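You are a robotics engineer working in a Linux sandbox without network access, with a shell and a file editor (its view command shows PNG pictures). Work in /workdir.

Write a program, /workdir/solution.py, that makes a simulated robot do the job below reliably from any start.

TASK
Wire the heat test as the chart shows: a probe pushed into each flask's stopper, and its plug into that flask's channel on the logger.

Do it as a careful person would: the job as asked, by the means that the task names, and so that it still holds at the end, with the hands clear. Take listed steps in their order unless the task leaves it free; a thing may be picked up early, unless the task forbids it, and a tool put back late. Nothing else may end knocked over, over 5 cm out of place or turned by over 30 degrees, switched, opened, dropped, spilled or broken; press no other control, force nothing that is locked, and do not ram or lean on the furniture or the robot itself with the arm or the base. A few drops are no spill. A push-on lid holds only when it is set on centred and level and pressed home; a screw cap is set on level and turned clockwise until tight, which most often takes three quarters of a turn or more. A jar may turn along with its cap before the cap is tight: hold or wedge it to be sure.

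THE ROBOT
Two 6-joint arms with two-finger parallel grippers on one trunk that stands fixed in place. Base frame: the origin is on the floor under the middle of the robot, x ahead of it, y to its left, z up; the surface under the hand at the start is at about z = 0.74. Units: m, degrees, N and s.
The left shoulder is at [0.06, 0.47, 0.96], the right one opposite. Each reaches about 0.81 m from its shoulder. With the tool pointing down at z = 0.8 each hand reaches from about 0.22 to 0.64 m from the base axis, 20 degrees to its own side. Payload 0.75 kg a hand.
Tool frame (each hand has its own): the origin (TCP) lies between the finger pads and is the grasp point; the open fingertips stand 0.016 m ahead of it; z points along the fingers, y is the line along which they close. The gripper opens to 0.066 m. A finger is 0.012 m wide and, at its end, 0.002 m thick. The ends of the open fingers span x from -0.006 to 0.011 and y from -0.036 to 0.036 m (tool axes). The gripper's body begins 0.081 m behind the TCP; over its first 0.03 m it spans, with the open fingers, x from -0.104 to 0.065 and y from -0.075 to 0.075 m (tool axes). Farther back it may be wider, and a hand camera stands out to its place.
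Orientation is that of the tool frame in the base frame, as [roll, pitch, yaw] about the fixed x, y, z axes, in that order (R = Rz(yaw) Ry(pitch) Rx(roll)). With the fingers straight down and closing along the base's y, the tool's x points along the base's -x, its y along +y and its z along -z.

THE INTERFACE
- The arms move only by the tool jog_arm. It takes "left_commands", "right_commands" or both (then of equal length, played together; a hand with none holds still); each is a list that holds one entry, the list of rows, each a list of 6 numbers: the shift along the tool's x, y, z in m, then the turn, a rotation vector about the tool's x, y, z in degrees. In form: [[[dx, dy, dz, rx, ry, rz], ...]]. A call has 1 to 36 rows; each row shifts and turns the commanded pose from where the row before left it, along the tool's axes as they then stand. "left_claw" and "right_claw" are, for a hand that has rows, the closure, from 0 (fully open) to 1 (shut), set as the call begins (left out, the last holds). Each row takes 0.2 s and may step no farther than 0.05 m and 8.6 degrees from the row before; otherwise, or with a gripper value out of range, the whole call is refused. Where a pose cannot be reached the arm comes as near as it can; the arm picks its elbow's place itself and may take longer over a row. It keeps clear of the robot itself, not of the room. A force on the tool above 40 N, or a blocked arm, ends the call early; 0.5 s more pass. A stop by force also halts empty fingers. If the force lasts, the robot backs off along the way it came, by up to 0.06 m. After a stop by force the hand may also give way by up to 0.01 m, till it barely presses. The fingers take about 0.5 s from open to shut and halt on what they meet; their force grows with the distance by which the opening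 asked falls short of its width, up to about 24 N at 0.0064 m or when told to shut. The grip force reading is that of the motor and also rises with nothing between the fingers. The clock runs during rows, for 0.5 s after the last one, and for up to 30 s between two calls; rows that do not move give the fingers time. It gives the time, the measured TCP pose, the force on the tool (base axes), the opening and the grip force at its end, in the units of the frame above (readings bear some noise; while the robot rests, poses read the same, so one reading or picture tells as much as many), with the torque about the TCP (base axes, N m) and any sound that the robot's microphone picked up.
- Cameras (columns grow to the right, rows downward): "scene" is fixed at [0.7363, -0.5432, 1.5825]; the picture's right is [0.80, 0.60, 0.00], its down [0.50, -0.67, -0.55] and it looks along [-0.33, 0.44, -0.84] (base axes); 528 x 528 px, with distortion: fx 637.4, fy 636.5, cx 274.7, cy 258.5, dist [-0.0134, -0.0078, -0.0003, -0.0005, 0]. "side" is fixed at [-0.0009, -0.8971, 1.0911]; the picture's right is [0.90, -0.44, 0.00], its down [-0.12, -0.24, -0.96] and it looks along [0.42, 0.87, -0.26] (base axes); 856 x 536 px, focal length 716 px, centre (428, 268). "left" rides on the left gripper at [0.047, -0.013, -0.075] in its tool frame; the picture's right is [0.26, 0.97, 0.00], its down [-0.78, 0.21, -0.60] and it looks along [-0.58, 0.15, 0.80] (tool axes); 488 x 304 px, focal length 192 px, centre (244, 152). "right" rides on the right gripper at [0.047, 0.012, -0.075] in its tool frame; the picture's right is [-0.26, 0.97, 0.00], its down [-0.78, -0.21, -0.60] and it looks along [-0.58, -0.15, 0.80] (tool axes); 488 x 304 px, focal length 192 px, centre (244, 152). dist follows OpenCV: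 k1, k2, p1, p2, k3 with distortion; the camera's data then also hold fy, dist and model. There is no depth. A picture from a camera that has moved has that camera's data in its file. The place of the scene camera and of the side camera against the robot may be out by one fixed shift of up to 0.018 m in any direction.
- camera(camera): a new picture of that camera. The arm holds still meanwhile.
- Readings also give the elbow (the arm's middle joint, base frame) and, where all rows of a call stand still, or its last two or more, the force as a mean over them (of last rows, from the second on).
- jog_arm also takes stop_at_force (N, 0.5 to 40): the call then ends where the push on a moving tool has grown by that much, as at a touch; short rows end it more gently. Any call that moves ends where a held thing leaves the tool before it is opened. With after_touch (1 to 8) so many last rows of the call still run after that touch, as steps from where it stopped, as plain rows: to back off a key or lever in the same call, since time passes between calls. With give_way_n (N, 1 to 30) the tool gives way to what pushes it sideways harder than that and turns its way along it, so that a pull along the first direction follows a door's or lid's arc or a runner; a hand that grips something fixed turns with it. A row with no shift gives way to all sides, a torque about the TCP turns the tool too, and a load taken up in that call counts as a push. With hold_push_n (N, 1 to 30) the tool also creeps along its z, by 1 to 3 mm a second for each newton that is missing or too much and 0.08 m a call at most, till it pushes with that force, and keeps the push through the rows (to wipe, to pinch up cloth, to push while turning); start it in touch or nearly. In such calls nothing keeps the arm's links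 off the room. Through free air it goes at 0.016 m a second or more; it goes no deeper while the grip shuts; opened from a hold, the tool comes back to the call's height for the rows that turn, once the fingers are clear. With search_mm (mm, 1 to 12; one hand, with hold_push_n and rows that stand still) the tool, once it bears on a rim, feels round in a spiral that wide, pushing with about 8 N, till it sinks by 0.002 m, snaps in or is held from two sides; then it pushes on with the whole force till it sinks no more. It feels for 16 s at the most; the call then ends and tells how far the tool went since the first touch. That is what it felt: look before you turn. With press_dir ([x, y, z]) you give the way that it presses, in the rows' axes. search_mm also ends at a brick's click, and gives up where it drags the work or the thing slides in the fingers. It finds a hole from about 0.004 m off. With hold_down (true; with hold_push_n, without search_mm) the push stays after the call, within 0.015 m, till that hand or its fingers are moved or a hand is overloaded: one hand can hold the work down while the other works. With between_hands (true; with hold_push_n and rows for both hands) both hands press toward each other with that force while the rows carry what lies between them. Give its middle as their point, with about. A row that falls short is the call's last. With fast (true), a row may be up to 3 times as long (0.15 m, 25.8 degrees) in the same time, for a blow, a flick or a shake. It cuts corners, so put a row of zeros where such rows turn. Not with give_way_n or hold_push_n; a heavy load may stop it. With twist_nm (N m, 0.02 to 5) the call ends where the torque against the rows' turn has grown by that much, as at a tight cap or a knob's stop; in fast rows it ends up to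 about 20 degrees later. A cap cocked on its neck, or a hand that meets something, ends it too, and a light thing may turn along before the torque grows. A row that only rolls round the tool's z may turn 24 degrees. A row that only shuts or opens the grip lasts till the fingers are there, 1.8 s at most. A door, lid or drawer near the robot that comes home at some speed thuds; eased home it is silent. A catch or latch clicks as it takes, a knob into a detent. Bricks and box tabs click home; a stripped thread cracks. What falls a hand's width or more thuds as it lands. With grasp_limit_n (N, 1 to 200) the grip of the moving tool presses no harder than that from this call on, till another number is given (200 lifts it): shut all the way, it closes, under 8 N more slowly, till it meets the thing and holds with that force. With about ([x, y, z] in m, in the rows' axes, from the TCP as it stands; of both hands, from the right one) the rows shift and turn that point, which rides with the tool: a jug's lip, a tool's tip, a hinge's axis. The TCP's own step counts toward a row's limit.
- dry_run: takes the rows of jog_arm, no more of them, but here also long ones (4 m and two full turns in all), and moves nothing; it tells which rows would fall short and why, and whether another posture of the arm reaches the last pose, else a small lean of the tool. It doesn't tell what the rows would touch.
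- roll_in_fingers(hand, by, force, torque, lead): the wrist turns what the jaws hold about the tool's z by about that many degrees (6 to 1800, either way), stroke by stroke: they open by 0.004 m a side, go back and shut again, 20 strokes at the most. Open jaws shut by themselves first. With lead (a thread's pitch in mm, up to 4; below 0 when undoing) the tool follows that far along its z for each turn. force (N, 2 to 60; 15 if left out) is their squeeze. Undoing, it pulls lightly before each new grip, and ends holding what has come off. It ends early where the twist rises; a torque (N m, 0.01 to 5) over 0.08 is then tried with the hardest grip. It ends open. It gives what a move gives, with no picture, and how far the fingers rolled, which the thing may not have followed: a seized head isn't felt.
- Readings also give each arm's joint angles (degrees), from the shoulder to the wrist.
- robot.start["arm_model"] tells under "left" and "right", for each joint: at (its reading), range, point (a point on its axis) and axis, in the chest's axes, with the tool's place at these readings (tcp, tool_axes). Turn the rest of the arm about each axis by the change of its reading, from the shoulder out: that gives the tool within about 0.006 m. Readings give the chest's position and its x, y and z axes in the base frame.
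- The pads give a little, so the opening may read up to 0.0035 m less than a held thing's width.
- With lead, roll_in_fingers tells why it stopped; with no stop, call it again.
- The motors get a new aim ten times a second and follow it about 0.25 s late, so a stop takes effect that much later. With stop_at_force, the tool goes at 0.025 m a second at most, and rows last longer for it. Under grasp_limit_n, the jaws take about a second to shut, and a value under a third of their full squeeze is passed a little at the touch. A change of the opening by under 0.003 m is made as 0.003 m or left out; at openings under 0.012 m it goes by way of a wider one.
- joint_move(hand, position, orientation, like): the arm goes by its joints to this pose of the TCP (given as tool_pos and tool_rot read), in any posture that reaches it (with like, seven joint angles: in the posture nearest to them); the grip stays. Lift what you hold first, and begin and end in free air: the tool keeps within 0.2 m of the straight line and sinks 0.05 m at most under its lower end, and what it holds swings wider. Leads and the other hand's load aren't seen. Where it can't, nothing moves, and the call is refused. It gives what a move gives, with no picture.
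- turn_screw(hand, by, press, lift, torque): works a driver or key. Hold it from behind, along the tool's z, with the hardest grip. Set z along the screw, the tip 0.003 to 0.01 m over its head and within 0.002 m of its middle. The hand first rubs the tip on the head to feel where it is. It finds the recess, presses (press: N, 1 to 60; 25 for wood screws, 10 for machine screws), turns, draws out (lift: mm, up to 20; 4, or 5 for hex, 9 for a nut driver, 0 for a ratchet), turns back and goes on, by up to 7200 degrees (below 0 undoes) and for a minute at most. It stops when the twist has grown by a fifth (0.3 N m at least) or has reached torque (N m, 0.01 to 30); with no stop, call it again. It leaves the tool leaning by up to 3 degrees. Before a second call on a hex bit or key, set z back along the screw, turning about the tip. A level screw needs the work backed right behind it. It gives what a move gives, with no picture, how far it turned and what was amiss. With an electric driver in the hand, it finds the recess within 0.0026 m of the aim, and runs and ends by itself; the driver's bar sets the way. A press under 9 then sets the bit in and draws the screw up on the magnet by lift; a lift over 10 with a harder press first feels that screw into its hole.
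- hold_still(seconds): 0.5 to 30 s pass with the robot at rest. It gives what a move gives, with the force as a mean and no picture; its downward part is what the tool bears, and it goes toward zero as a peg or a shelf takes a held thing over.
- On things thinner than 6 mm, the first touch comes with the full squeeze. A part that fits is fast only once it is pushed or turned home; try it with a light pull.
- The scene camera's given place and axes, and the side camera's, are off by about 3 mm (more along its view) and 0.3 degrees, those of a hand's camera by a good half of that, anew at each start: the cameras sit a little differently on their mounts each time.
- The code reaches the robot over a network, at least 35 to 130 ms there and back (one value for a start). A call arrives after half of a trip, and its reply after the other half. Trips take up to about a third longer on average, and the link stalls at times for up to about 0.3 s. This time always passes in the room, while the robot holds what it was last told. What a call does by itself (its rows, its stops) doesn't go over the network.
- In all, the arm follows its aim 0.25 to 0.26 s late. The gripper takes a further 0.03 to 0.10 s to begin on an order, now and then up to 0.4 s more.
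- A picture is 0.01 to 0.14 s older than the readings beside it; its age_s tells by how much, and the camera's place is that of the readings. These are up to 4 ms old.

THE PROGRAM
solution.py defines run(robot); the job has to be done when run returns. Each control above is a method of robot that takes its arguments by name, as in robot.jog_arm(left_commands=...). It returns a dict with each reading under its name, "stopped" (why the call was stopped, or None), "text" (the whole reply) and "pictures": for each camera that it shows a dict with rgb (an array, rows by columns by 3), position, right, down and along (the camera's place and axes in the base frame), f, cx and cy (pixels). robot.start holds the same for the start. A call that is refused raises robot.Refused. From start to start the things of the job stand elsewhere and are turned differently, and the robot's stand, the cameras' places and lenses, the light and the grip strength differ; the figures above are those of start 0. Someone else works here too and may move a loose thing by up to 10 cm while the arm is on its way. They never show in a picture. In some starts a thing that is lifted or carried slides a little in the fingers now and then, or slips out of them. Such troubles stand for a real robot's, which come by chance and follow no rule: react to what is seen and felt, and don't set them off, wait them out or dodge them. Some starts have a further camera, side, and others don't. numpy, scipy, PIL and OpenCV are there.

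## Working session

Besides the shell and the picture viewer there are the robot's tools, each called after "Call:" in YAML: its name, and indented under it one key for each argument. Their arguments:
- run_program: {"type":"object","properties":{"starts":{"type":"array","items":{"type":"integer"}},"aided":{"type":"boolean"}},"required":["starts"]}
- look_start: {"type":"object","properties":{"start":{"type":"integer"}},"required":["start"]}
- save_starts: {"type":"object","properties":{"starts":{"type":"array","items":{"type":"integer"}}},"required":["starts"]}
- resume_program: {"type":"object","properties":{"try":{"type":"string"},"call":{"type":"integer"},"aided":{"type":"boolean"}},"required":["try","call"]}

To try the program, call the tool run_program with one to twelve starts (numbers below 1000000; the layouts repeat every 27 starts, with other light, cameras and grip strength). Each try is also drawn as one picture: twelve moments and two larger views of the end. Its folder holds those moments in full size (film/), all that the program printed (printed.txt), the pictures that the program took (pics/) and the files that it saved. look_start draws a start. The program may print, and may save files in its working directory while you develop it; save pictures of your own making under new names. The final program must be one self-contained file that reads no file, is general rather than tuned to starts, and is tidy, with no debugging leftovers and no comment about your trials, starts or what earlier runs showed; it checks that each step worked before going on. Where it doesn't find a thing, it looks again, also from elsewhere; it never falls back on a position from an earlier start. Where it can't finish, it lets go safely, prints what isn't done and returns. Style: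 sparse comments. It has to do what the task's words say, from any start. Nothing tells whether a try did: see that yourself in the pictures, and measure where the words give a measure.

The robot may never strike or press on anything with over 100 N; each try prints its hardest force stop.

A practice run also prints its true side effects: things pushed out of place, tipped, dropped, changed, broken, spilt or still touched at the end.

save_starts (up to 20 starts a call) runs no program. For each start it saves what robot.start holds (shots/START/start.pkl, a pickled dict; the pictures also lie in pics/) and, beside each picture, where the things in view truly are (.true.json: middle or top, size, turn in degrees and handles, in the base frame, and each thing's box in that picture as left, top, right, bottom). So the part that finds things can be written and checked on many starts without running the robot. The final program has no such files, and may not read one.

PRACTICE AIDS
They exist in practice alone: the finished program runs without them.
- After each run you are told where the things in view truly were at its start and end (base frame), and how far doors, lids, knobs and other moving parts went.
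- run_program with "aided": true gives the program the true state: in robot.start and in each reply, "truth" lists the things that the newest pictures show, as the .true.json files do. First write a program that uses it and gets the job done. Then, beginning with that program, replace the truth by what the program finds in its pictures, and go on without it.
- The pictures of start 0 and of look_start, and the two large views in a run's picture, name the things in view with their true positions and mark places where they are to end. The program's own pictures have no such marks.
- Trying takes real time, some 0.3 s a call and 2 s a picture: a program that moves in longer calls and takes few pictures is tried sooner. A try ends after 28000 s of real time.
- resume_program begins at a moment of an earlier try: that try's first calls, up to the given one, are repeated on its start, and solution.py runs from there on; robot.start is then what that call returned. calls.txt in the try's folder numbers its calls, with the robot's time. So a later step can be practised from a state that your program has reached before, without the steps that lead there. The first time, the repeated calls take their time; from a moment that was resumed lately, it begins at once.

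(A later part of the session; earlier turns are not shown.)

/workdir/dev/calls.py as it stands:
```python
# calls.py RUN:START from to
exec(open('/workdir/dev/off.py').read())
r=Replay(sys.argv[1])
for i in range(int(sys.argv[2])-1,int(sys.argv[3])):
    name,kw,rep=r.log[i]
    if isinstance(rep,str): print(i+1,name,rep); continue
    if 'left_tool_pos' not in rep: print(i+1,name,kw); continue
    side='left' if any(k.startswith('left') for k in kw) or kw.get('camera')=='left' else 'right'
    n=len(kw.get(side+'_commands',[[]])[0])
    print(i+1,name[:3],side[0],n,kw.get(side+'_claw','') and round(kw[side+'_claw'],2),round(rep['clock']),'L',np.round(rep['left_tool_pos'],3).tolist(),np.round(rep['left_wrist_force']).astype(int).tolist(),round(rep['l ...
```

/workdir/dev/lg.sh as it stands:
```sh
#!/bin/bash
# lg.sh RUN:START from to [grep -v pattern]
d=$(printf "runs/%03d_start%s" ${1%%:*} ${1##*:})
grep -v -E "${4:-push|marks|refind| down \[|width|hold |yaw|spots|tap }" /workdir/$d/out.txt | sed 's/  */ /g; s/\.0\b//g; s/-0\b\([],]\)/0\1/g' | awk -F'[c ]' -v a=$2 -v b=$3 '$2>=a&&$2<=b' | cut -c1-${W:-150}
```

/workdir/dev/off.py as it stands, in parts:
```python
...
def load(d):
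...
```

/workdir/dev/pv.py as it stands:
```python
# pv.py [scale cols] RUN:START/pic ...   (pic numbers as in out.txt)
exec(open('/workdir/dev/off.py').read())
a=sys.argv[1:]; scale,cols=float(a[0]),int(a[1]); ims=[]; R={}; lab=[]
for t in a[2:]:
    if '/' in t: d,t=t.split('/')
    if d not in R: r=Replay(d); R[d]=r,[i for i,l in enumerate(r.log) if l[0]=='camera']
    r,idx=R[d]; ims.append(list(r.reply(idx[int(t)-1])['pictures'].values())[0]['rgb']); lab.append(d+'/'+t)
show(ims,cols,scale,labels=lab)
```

View /workdir/runs/051_start140/film.png

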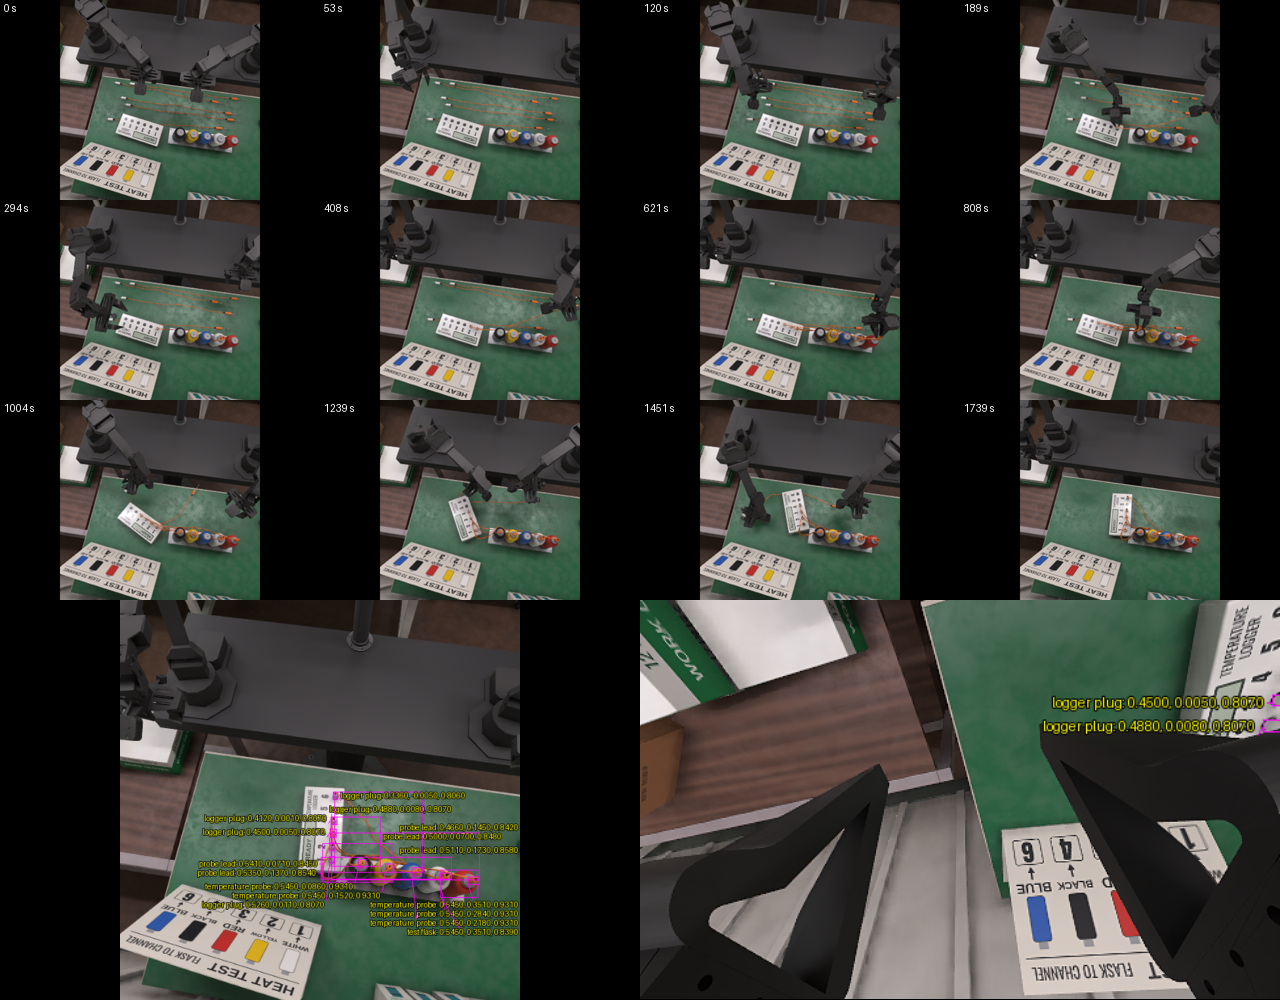

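View /workdir/runs/051_start167/film.png

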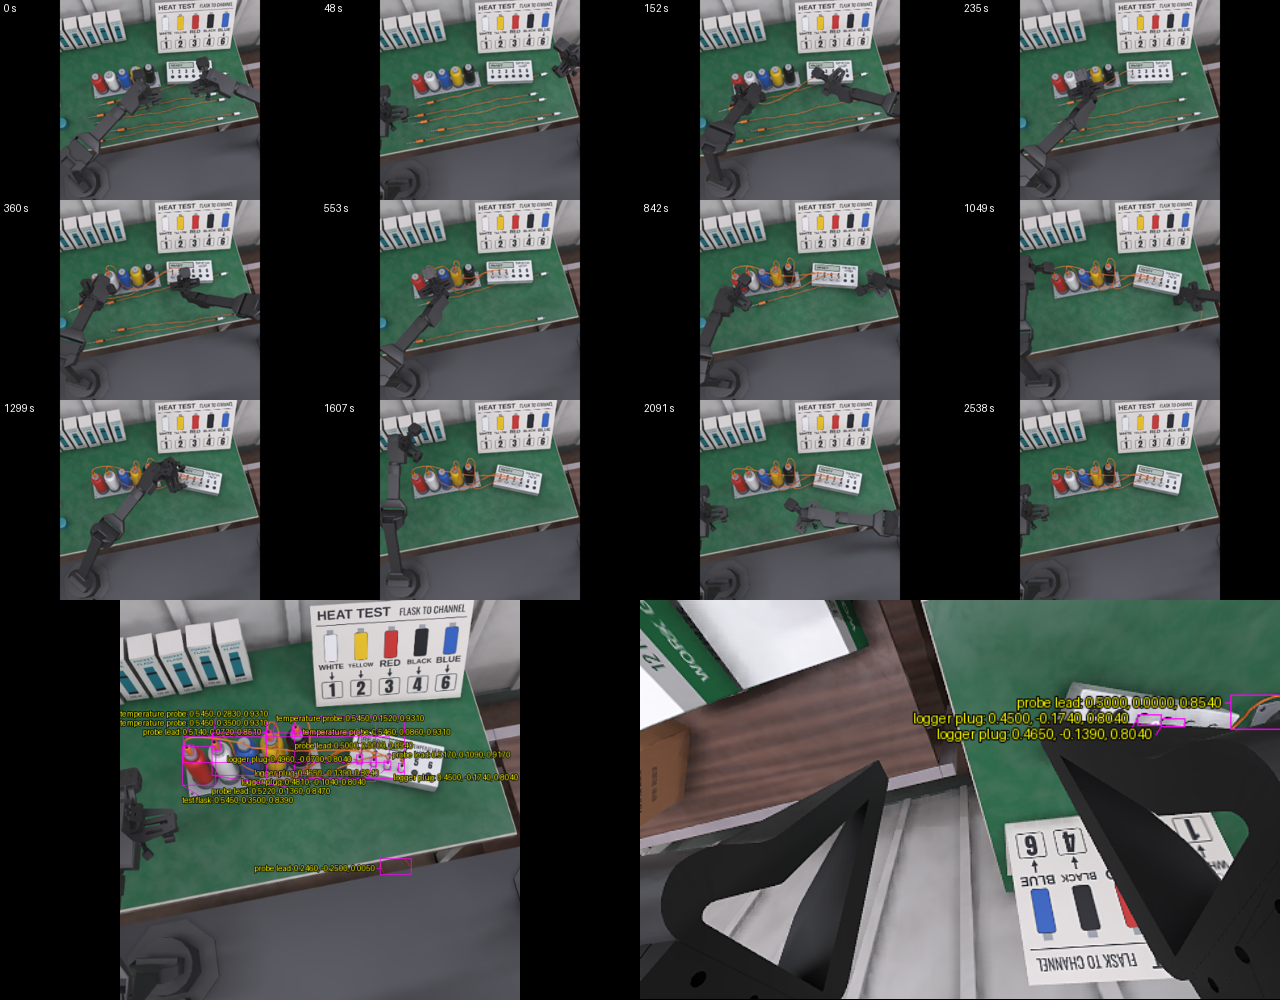

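```bash
cd /workdir && W=190 dev/lg.sh 51:167 690 830 'push|aim|tap|marks|pin|hold |refind|spots|tilts|chamfer|mouth|tip moved|yaw|over' | head -40; python3 dev/calls.py 51:167 706 735; python3 dev/calls.py 51:140 694 706
```

```text
[c693 p128] down [ 0.1 -0.2 -0.5] [-6.5 -2.9 1.9]
[c694 p128] width 0.0136
[c695 p128] lay plug 4 [ 0.4 -0.38] [ 0.26 -0.97] True
[c707 p129] scan plug 1 looks; {4: [2, -6]} 1
[c707 p129] == grasp plug 4 [ 0.4021 -0.3863] [-0.01 -1. ] [43. 0. 0.]
[c713 p131] Trying again with the plug for socket 6: the right arm was stopped (stopped in row 3 (right hand): the force on the tool passed its limit at 50 N (the readings are from after the
[c718 p133] scan probe 2 looks; {4: [-58, -76]} 1
[c721 p134] logger 0.68 [-24. -28.] -8
[c723 p135] scan plug 1 looks; {4: [-1, -4]} 1
[c723 p135] plans 40 7
[c723 p135] == grasp plug 4 [ 0.4013 -0.3911] [-0.08 -1. ] [20. 0. 0.]
[c730 p137] down [-0.7 -0.2 0.1] [-3.9 -1.2 2. ]
[c731 p137] width 0.0132
[c732 p137] lay plug 4 [ 0.32 -0.38] [ 0. -1.] True
[c744 p138] scan plug 1 looks; {4: [0, -3]} 1
[c744 p138] == grasp plug 4 [ 0.3198 -0.3827] [-0.09 -1. ] [43. 0. 0.]
[c753 p140] down [-0. -0.5 -0.8] [ 1.4 1.9 -4.3]
[c754 p140] width 0.0128
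[c755 p140] partner {1: 3, 0: 2, 2: 0, 3: 1, 4: 4}
[c816 p165] scan probe 24 looks; {4: None} 0
[c816 p165] Trying again with the plug for socket 6: a probe was not found.
[c816 p165] lay plug 4 [ 0.3 -0.3] [-0.26 -0.97] True
706 jog r 3  855 L [0.403, 0.328, 0.956] [-1, -1, 0] 66.0 R [0.396, -0.395, 0.956] [0, 1, -3] 65.6  
707 camera {'camera': 'right'}
708 jog r 4 0.59 859 L [0.403, 0.328, 0.956] [0, 1, 0] 66.0 R [0.395, -0.395, 0.958] [1, 1, -3] 26.8  
709 jog r 5  861 L [0.403, 0.328, 0.956] [0, 0, 0] 66.0 R [0.392, -0.372, 0.799] [-4, -3, 2] 26.8  
710 camera {'camera': 'right'}
711 jog r 3  862 L [0.403, 0.328, 0.956] [0, 0, 1] 66.0 R [0.401, -0.376, 0.781] [-12, -6, 20] 26.8  
712 camera {'camera': 'right'}
713 jog r 3  863 L [0.403, 0.329, 0.956] [-1, -1, 0] 66.0 R [0.406, -0.376, 0.78] [-1, -1, 1] 26.8  stopped in row 3 (right hand): the force on the tool passed its limit at 50 N (the readings are from after the stop); the commanded pose is now the measured one
714 jog r 8  865 L [0.403, 0.328, 0.956] [0, 0, 0] 66.0 R [0.405, -0.375, 0.879] [0, 0, -4] 26.8  
715 jog l 1  866 L [0.402, 0.328, 0.961] [0, 0, -3] 66.0 R [0.406, -0.375, 0.879] [0, 0, -4] 26.8  
716 camera {'camera': 'left'}
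717 jog l 3  870 L [0.4, 0.249, 0.959] [-4, 3, -2] 66.0 R [0.406, -0.375, 0.881] [1, 0, -2] 26.8  
718 camera {'camera': 'left'}
719 jog r 4 0.0 875 L [0.401, 0.248, 0.959] [-3, 3, -1] 66.0 R [0.407, -0.375, 0.882] [4, 3, -3] 65.6  
720 jog r 28  881 L [0.402, 0.248, 0.96] [-2, 2, -1] 66.0 R [0.544, -0.174, 1.025] [-9, -3, -2] 65.6  
721 camera {'camera': 'right'}
722 jog r 2  883 L [0.402, 0.248, 0.96] [-2, 1, -1] 66.0 R [0.547, -0.173, 0.966] [2, 0, 2] 65.6  
723 camera {'camera': 'right'}
724 jog r 4 0.59 887 L [0.402, 0.248, 0.96] [-2, 1, 0] 66.0 R [0.547, -0.173, 0.964] [-4, -1, 1] 26.8  
725 jog r 27  893 L [0.402, 0.248, 0.96] [-1, 1, 0] 66.0 R [0.394, -0.384, 0.804] [5, 2, -4] 26.8  
726 camera {'camera': 'right'}
727 jog r 4  894 L [0.402, 0.248, 0.96] [-2, 2, 1] 66.0 R [0.399, -0.382, 0.778] [1, 1, 2] 26.8  
728 camera {'camera': 'right'}
729 jog r 2  895 L [0.402, 0.248, 0.96] [0, 0, 1] 66.0 R [0.401, -0.382, 0.76] [-4, -2, 2] 26.8  
730 jog r 2  896 L [0.402, 0.248, 0.96] [-1, 1, 0] 66.0 R [0.401, -0.382, 0.756] [-4, -1, 2] 26.8  
731 jog r 4 1.0 898 L [0.402, 0.248, 0.96] [-2, 0, 0] 66.0 R [0.402, -0.383, 0.756] [-4, -1, 4] 13.2  
732 jog r 3  899 L [0.402, 0.248, 0.96] [-1, 1, 0] 66.0 R [0.401, -0.382, 0.773] [4, 2, -5] 13.2  
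733 jog r 4  904 L [0.402, 0.248, 0.959] [0, 0, 0] 66.0 R [0.319, -0.372, 0.788] [4, 5, -5] 12.8  
734 jog r 3  905 L [0.402, 0.248, 0.959] [-1, -1, 0] 66.0 R [0.318, -0.374, 0.77] [1, 1, 2] 12.6  
735 jog r 1  905 L [0.402, 0.248, 0.959] [-1, 0, 1] 66.0 R [0.317, -0.375, 0.766] [-3, -1, 1] 12.6  
694 jog r 1  906 L [0.401, 0.327, 0.958] [-1, 1, 0] 65.9 R [0.501, -0.324, 0.758] [-6, -1, 2] 26.5  
695 jog r 2  907 L [0.401, 0.327, 0.958] [-2, 0, 0] 65.9 R [0.501, -0.324, 0.756] [1, 1, 2] 26.5  
696 jog r 4 1.0 909 L [0.401, 0.327, 0.957] [-1, 0, 1] 65.9 R [0.5, -0.324, 0.756] [0, 0, 1] 13.3  
697 jog r 4  910 L [0.401, 0.327, 0.957] [0, 1, 0] 65.9 R [0.498, -0.32, 0.771] [6, 5, -5] 13.3  
698 jog r 6  916 L [0.401, 0.327, 0.957] [-1, 0, -1] 65.9 R [0.411, -0.363, 0.792] [-3, -1, 0] 13.3 pop stopped in row 6 (right hand): the force on the tool passed its limit at 40 N (the readings are from after the stop); the commanded pose is now the measured one
699 jog r 4  920 L [0.401, 0.327, 0.957] [0, 1, -1] 65.9 R [0.363, -0.317, 0.788] [-1, -1, 1] 13.3  
700 jog r 3  922 L [0.401, 0.327, 0.957] [-1, 0, -1] 65.9 R [0.36, -0.317, 0.766] [2, 0, 3] 13.3  
701 jog r 2  922 L [0.401, 0.327, 0.957] [1, 0, 0] 65.9 R [0.36, -0.316, 0.762] [4, 1, 5] 13.3  
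702 jog r 2  924 L [0.401, 0.327, 0.957] [0, 1, 0] 65.9 R [0.36, -0.316, 0.76] [3, -2, 13] 13.3  
703 jog r 1  924 L [0.401, 0.327, 0.957] [0, 1, 0] 65.9 R [0.361, -0.316, 0.76] [0, -1, 4] 13.3  
704 jog r 4 0.59 926 L [0.401, 0.327, 0.957] [0, 0, 0] 65.9 R [0.36, -0.316, 0.76] [-2, -1, 1] 26.9  
705 jog r 10  929 L [0.401, 0.327, 0.957] [0, 0, 0] 65.9 R [0.357, -0.317, 0.884] [1, 0, -4] 26.9  
706 jog l 1  930 L [0.402, 0.328, 0.958] [-1, 1, 0] 65.9 R [0.357, -0.317, 0.884] [0, 0, -3] 26.9  
```

```bash
cd /workdir && cat dev/calls.py; cat > dev/t50.py <<'EOF'
import pickle,glob,collections
for d in sorted(glob.glob('/workdir/runs/0[3-5]*')):
    try: start,log=pickle.load(open(d+'/rec.pkl','rb'))
    except Exception: continue
    h=[(i+1,l[2].get('heard')) for i,l in enumerate(log) if isinstance(l[2],dict) and l[2].get('heard') and 'snap' not in str(l[2].get('heard'))]
    if h: print(d[14:],[(i,str(x)[:60]) for i,x in h][:8])
EOF
python3 dev/t50.py
```

```text
# calls.py RUN:START from to
exec(open('/workdir/dev/off.py').read())
r=Replay(sys.argv[1])
for i in range(int(sys.argv[2])-1,int(sys.argv[3])):
    name,kw,rep=r.log[i]
    if isinstance(rep,str): print(i+1,name,rep); continue
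    if 'left_tool_pos' not in rep: print(i+1,name,kw); continue
    side='left' if any(k.startswith('left') for k in kw) or kw.get('camera')=='left' else 'right'
    n=len(kw.get(side+'_commands',[[]])[0])
    print(i+1,name[:3],side[0],n,kw.get(side+'_claw','') and round(kw[side+'_claw'],2),round(rep['clock']),'L',np.round(rep['left_tool_pos'],3).tolist(),np.round(rep['left_wrist_force']).astype(int).tolist(),round(rep['left_gripper_width']*1e3,1),'R',np.round(rep['right_tool_pos'],3).tolist(),np.round(rep['right_wrist_force']).astype(int).tolist(),round(rep['right_gripper_width']*1e3,1),rep.get('heard') or '',rep['stopped'] or '')
033_start58 [(376, 'thud')]
036_start97 [(99, 'thud'), (266, 'thud')]
051_start140 [(698, 'pop')]
051_start167 [(824, 'thud')]
```

```bash
cd /workdir && python3 dev/calls.py 51:167 753 762;python3 dev/calls.py 51:167 815 828; python3 dev/pv.py 1.0 3 51:167/128 133 134 135 138 141 142 143 144 146 150 166
```

```text
753 jog r 3  928 L [0.402, 0.248, 0.959] [-1, 0, 0] 66.0 R [0.315, -0.374, 0.752] [1, 2, -4] 26.8  
754 jog r 4 1.0 929 L [0.402, 0.248, 0.959] [-1, 1, 0] 66.0 R [0.315, -0.374, 0.752] [3, 2, 1] 12.8  
755 jog r 2  930 L [0.402, 0.248, 0.959] [0, 2, 0] 66.0 R [0.314, -0.373, 0.772] [4, 3, -4] 12.6  
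756 jog r 3  932 L [0.402, 0.248, 0.959] [-1, 0, 0] 66.0 R [0.314, -0.367, 0.805] [8, 8, -9] 12.6  
757 camera {'camera': 'right'}
758 jog l 3  933 L [0.401, 0.326, 0.961] [5, -2, 1] 66.0 R [0.314, -0.368, 0.806] [6, 6, -7] 12.6  
759 camera {'camera': 'left'}
760 jog l 4  937 L [0.332, 0.249, 0.961] [4, -4, 1] 66.0 R [0.313, -0.37, 0.806] [5, 5, -6] 12.6  
761 camera {'camera': 'left'}
762 jog l 13  944 L [0.334, 0.101, 0.957] [-4, 5, -1] 66.0 R [0.313, -0.37, 0.806] [4, 4, -5] 12.6  
815 jog l 6  1076 L [0.471, 0.176, 1.015] [7, -4, 0] 66.0 R [0.312, -0.373, 0.81] [1, -1, 0] 12.6  
816 camera {'camera': 'left'}
817 jog r 5  1083 L [0.47, 0.176, 1.015] [6, -2, 0] 66.0 R [0.295, -0.291, 0.785] [-3, -4, 1] 12.6  
818 jog r 3  1084 L [0.47, 0.176, 1.016] [6, -2, 1] 66.0 R [0.297, -0.289, 0.765] [-3, -3, 3] 12.6  
819 jog r 2  1085 L [0.47, 0.176, 1.016] [5, -2, 1] 66.0 R [0.298, -0.288, 0.762] [1, 1, 1] 12.6  
820 jog r 2  1086 L [0.47, 0.176, 1.016] [5, -2, 0] 66.0 R [0.296, -0.29, 0.756] [-1, -1, 2] 12.6  
821 jog r 2  1087 L [0.47, 0.176, 1.016] [4, -2, 0] 66.0 R [0.297, -0.29, 0.753] [-3, -3, 6] 12.6  
822 jog r 3  1088 L [0.47, 0.176, 1.016] [5, -2, 0] 66.0 R [0.298, -0.289, 0.753] [-2, -1, -2] 12.6  
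823 jog r 4 0.59 1090 L [0.47, 0.176, 1.016] [4, -1, -1] 66.0 R [0.298, -0.288, 0.754] [-1, 0, -2] 26.8  
824 jog r 9  1092 L [0.469, 0.176, 1.016] [4, -2, 0] 66.0 R [0.297, -0.285, 0.882] [0, 0, -4] 26.8 thud 
825 jog l 1  1093 L [0.47, 0.175, 1.018] [6, -2, 0] 66.0 R [0.297, -0.286, 0.883] [0, 0, -4] 26.8  
826 camera {'camera': 'left'}
827 jog l 4  1098 L [0.405, 0.253, 0.959] [6, -4, 0] 66.0 R [0.298, -0.285, 0.884] [1, 0, -3] 26.8  
828 camera {'camera': 'left'}
```

View /workdir/v/a.png

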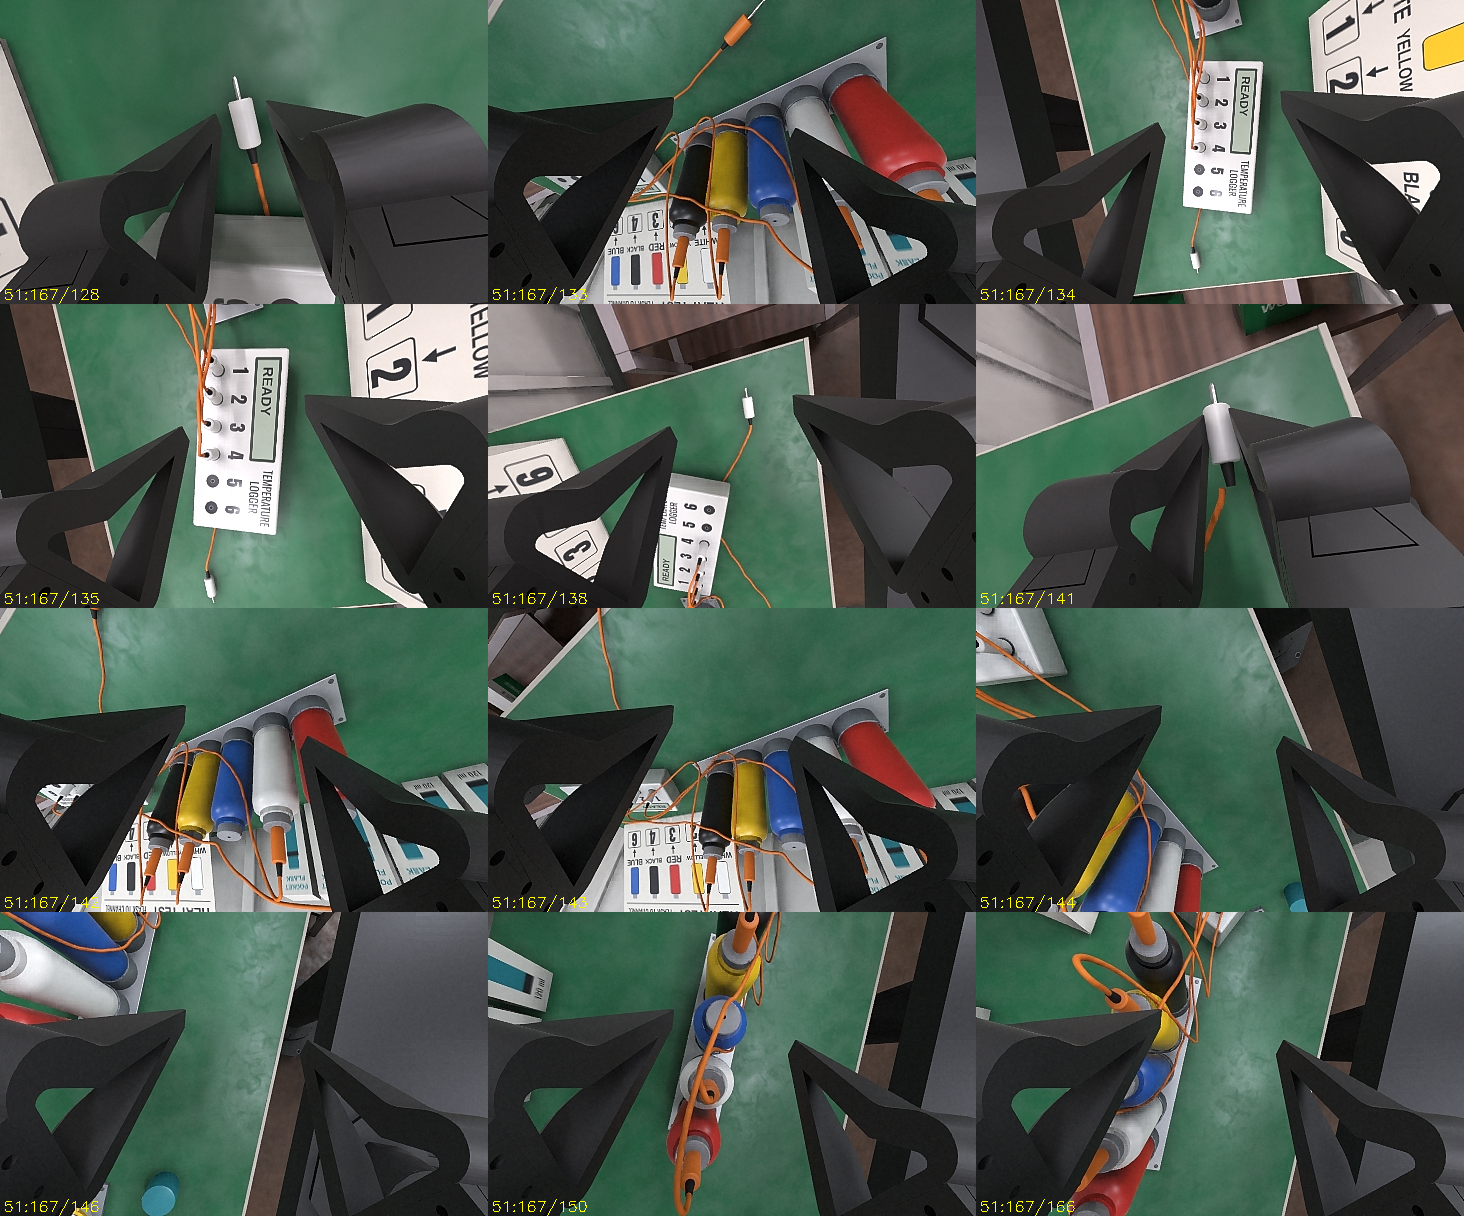

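```bash
cd /workdir && ls -lt dev/*.py | head -14 | awk '{print $6,$7,$8,$9}'; for f in dev/ed20.py dev/ed21.py dev/ed22.py dev/e11.py dev/e13_body.py dev/jump.py; do echo "=== $f"; cat $f | cut -c1-170; done | head -190
```

```text
Dec 27 15:31 dev/t50.py
Dec 27 14:55 dev/ed26.py
Dec 27 14:49 dev/ed25.py
Dec 27 14:49 dev/t73.py
Dec 27 14:45 dev/ed24.py
Dec 27 14:42 dev/e11.py
Dec 27 14:42 dev/ed23.py
Dec 27 14:39 dev/e13.py
Dec 27 14:39 dev/e13_body.py
Dec 27 14:15 dev/t72.py
Dec 27 14:04 dev/t71.py
Dec 27 13:57 dev/e12.py
Dec 27 13:34 dev/t70.py
Dec 27 13:09 dev/t67.py
=== dev/ed20.py
exec(open('/workdir/dev/sub.py').read())
sub('f_grasp.py','''front rim and tip; and whether the tip was plain."""''','''front rim and tip; and how plain the tip was."""''')
sub('f_grasp.py','strip[tip]]), end.max() > 3.3','strip[tip]]), end.max()')
sub('f_grasp.py','marks, tip_seen = landmarks(shots, kind, hold)','marks, plainness = landmarks(shots, kind, hold)')
sub('f_grasp.py','tip_seen = tip_seen and with_tip.cost < without.cost + 6','tip_seen = plainness > 3.3 and with_tip.cost - without.cost < min(plainness - 2, 6)')
sub('g_fit.py','pressed = max(0, pressed + self.where()[2] - height)','pressed = max(0, pressed + min(self.where()[2] - height, 0.002))')
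sub('g_fit.py','return mouth if abs(shift) < 0.0015 else None','return mouth if abs(shift) < 0.0015 and level < spot[2] + 0.005 else None')
sub('g_fit.py','''def lead_over(''','''def approaches(arm, kind, spot, hold):
    """Yaws from which a held part might go into an opening, the degrees of joint travel each leaves, and its joint angles."""
    yaws = np.radians(np.arange(-60, 61, 5))
    R = np.array([upright(yaw, hold) for yaw in yaws])
    high, low = (arm.solve(placed(hold.front, spot + up * Z, R)) for up in (kind.pin + 0.02, 0.008))
    return yaws, np.minimum(arm.kin.room(high), arm.kin.room(low)) / DEG, low


def working_tilts(arm, kind, spot):
    """The tilts of grasp, best first, with which a part reaches an opening at ease."""
    holds = {tilt: grasp_pose(kind, Z, X, Grasp(tilt * DEG, 0, 0, 0.005))[1] for tilt in (43, 46, 40)}
    return [tilt for tilt, hold in holds.items() if approaches(arm, kind, spot, hold)[1].max() > 18] or [38]


def lead_over(''')
between('g_fit.py','        yaws = np.radians(np.arange(-60, 61, 5))\n        R = np.array([upright(yaw, hold) for yaw in yaws])\n        high, low = (arm.solve(placed(ho
sub('g_fit.py','for tilt in (43, 46, 40)}','for tilt in WORKING_TILTS}')
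sub('f_grasp.py','''def grasp_choices(working):
    """Grasps that suit the insertion, or any that will do to shift a part; best first."""
    tilts, banks, skews = (WORKING_TILTS, (0, 8, 15, 21), (0, 6)) if working else (
        (-20, 0, 20, 35), (0, 10, 20, 28, 35), (0, 12, 24))''','''def grasp_choices(working):
    """Grasps with the tilts that suit an insertion or, if none are given, any that will do to shift a part; best first."""
    tilts, banks, skews = (working, (0, 8, 15, 21), (0, 6)) if working else (
        (-20, 0, 20, 35), (0, 10, 20, 28, 35), (0, 12, 24))''')
sub('f_grasp.py','grasp_choices(True)[0]','grasp_choices(loose.tilts)[0]')
sub('h_loose.py','''        return plan_grasp(self.room, self.arm, self.kind, self.parts[number], self.others(number), working, self.failed[number])''',
'''        return plan_grasp(self.room, self.arm, self.kind, self.parts[number], self.others(number),
                          self.tilts if working else (), self.failed[number])''')
sub('h_loose.py','''        self.held = None

    def note(''','''        self.held, self.tilts = None, WORKING_TILTS

    def prepare(self, index):
        self.tilts = working_tilts(self.arm, self.kind, self.room.opening(self.kind, index))
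        debug('tilts', self.kind.name, self.tilts)

    def note(''')
sub('h_loose.py','self.held.grasp.tilt < min(WORKING_TILTS) * DEG','round(self.held.grasp.tilt / DEG) not in self.tilts')
sub('i_job.py','''        for socket, flask in self.wiring:
''','''        for socket, flask in self.wiring:
            self.plugs.prepare(socket)
            self.probes.prepare(flask)
''')
=== dev/ed21.py
exec(open('/workdir/dev/sub.py').read())
between('g_fit.py','    holds = {tilt: grasp_pose(kind, Z, X','\n\ndef lead_over','''    slack = {tilt: approaches(arm, kind, spot, grasp_pose(kind, Z, X, Grasp(tilt * DE
             for tilt in WORKING_TILTS + (38,)}
    return [tilt for tilt in slack if slack[tilt] > min(17, max(slack.values()) - 3)][:3]
''')
=== dev/ed22.py
exec(open('/workdir/dev/sub.py').read())
sub('f_grasp.py','GAPE = 0.027\n','GAPE, NARROW = 0.027, 0.019\n')
sub('f_grasp.py','''def grasp_choices(''','''def grasp_depth(bank, gape):
    """How far past a part's axis the fingertips get before the lower one meets the table."""
    return np.minimum((RADIUS - (gape / 2 - 0.0025) * np.sin(abs(bank))) / np.cos(bank), 0.0055)


def grasp_choices(''')
sub('f_grasp.py','''    depth = np.minimum((RADIUS - 0.011 * np.sin(abs(bank))) / np.cos(bank), 0.0055)
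    return Grasp(tilt, bank, skew, depth), np.sort(cost)''','''    return Grasp(tilt, bank, skew, grasp_depth(bank, GAPE)), np.sort(cost)''')
sub('h_loose.py','''        debug('down', ''','''        if abs(grasp.bank) > 10 * DEG:
            grasp = grasp._replace(depth=grasp_depth(grasp.bank, NARROW))
            hold = grasp_pose(kind, Z, X, grasp)[1]
            arm.jaws(NARROW)
            arm.glide(above(0), 0.004)
            arm.land(above(0), hold.front)
        debug('down', ''')
sub('h_loose.py','''    def where(self):''','''    def check_lead(self):
        self.check_grip()
        if length(self.arm.force[:2]) > 20:
            raise Trouble('a lead has caught on something')

    def where(self):''')
sub('h_loose.py','''*self.held.hold), tether)
        self.check_grip()''','''*self.held.hold), tether)
        self.check_lead()''')
sub('i_job.py','''            loose.check_grip()
            if length(loose.arm.force[:2]) > 20:
                raise Trouble('a lead has caught on something')
''','''            loose.check_lead()
''')
between('h_loose.py','        arm, self.held = self.arm, None\n','\n    def lay_down','''        self.held = None
        self.arm.jaws(max(GAPE, self.arm.width + 0.005))
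        self.room.rise(self.arm)
''')
sub('e_room.py','''    def park(self, arm):''','''    def rise(self, arm):
        """Lift low fingers straight up, out of any loop of lead that they have dipped into."""
        height = arm.tool()[2, 3] - self.table
        for goal in (0.15, 0.11, 0.06):
            q = arm.solve(backed_off(arm.tool(), goal - height))
            if height < goal - 0.02 and arm.kin.room(q) > 0 and (goal < 0.1 or self.passable(arm, [arm.q, q], None, False)):
                return arm.move(q, 0.015)

    def park(self, arm):''')
sub('i_job.py','''                attempt(loose.release)
''','''                attempt(loose.release)
            attempt(self.room.rise, loose.arm)
''')
sub('i_job.py','''            return 0.1 * crowded + 0.04 * self.tries[number] + plugs.awkward(number) - centre[0]''',
'''            back = self.probes.parts[self.partner[number]].centre[0] + 0.08 if number in self.partner else centre[0]
            return 0.1 * crowded + 0.04 * self.tries[number] + plugs.awkward(number) - back''')
sub('i_job.py','''"""The plug in sight that lies farthest back, unless''','''"""The plug in sight whose lead lies farthest back, unless''')
sub('i_job.py','''            if probes.awkward(probe):
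                x, y, _ = probes.parts[probe].centre
''','''            x, y, _ = probes.parts[probe].centre
            stays_near = length(([x, y - 0.06] - self.left.kin.shoulder[:2])) < 0.62
            if probes.awkward(probe) and (stays_near or not probes.plan(probe, False)):
''')
sub('i_job.py','length(([x, y - 0.06] - self.left.kin.shoulder[:2]))','length([x, y - 0.06] - self.left.kin.shoulder[:2])')
=== dev/e11.py

def peek(arm):
    arm.robot.camera(camera='side')
def stop(self,socket): raise SystemError
Job.plug_in=stop
CAP=240
=== dev/e13_body.py
def wire(self):
    jump(self)
    room,R,L=self.room,self.right,self.left
    room.follow_logger(R)
    room.park(L)
    lg=room.logger_frame(); corner=apply(lg,[-0.026,-0.126,-0.048]); print('corner',corner)
    R.jaws(R.OPENING)
    for yaw,tilt,back,up in ((35,50,0.05,0.02),(60,50,0.05,0.02),(10,50,0.05,0.02)):
        T=placed(FINGERTIPS,corner-back*heading(yaw*DEG)+up*Z,aimed(yaw*DEG,tilt*DEG))
        print(R.kin.room(R.solve(T))/DEG,room.clearance(R,R.solve(T)[None],0.066))
        try: room.travel(R,T); R.shoot()
        except Trouble as t: print(t)
    for yaw,tilt in ((-120,-50),(-150,-50)):
        T=placed(FINGERTIPS,corner+0.08*heading(yaw*DEG)+0.03*Z,aimed(yaw*DEG,tilt*DEG))
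        print(R.kin.room(R.solve(T))/DEG)
    side(self)
Job.wire=wire
CAP=900
=== dev/jump.py

def jump(job):
    rec=job.left.robot
    for entry in rec.old[len(rec.log):]:
        name,kw,rep=entry; rec.log.append(entry); rec.npic+=name=='camera'
        if name!='jog_arm' or isinstance(rep,str): continue
        for arm in job.arms:
            if arm.side+'_commands' in kw:
                T=arm.kin.tool(arm.aim)
                for row in kw[arm.side+'_commands'][0]: T=T@pose(row[:3],rotation(np.radians(row[3:])))
                arm.read(rep); arm.aim=arm.q.copy() if rep['stopped'] else arm.kin.solve(T); arm.drag=np.zeros(6)
    print('jumped',[((a.aim-a.q)/DEG).round(1) for a in job.arms])
def side(job):
    try: job.left.robot.camera(camera='side')
    except job.left.robot.Refused: job.left.robot.camera(camera='scene')
```

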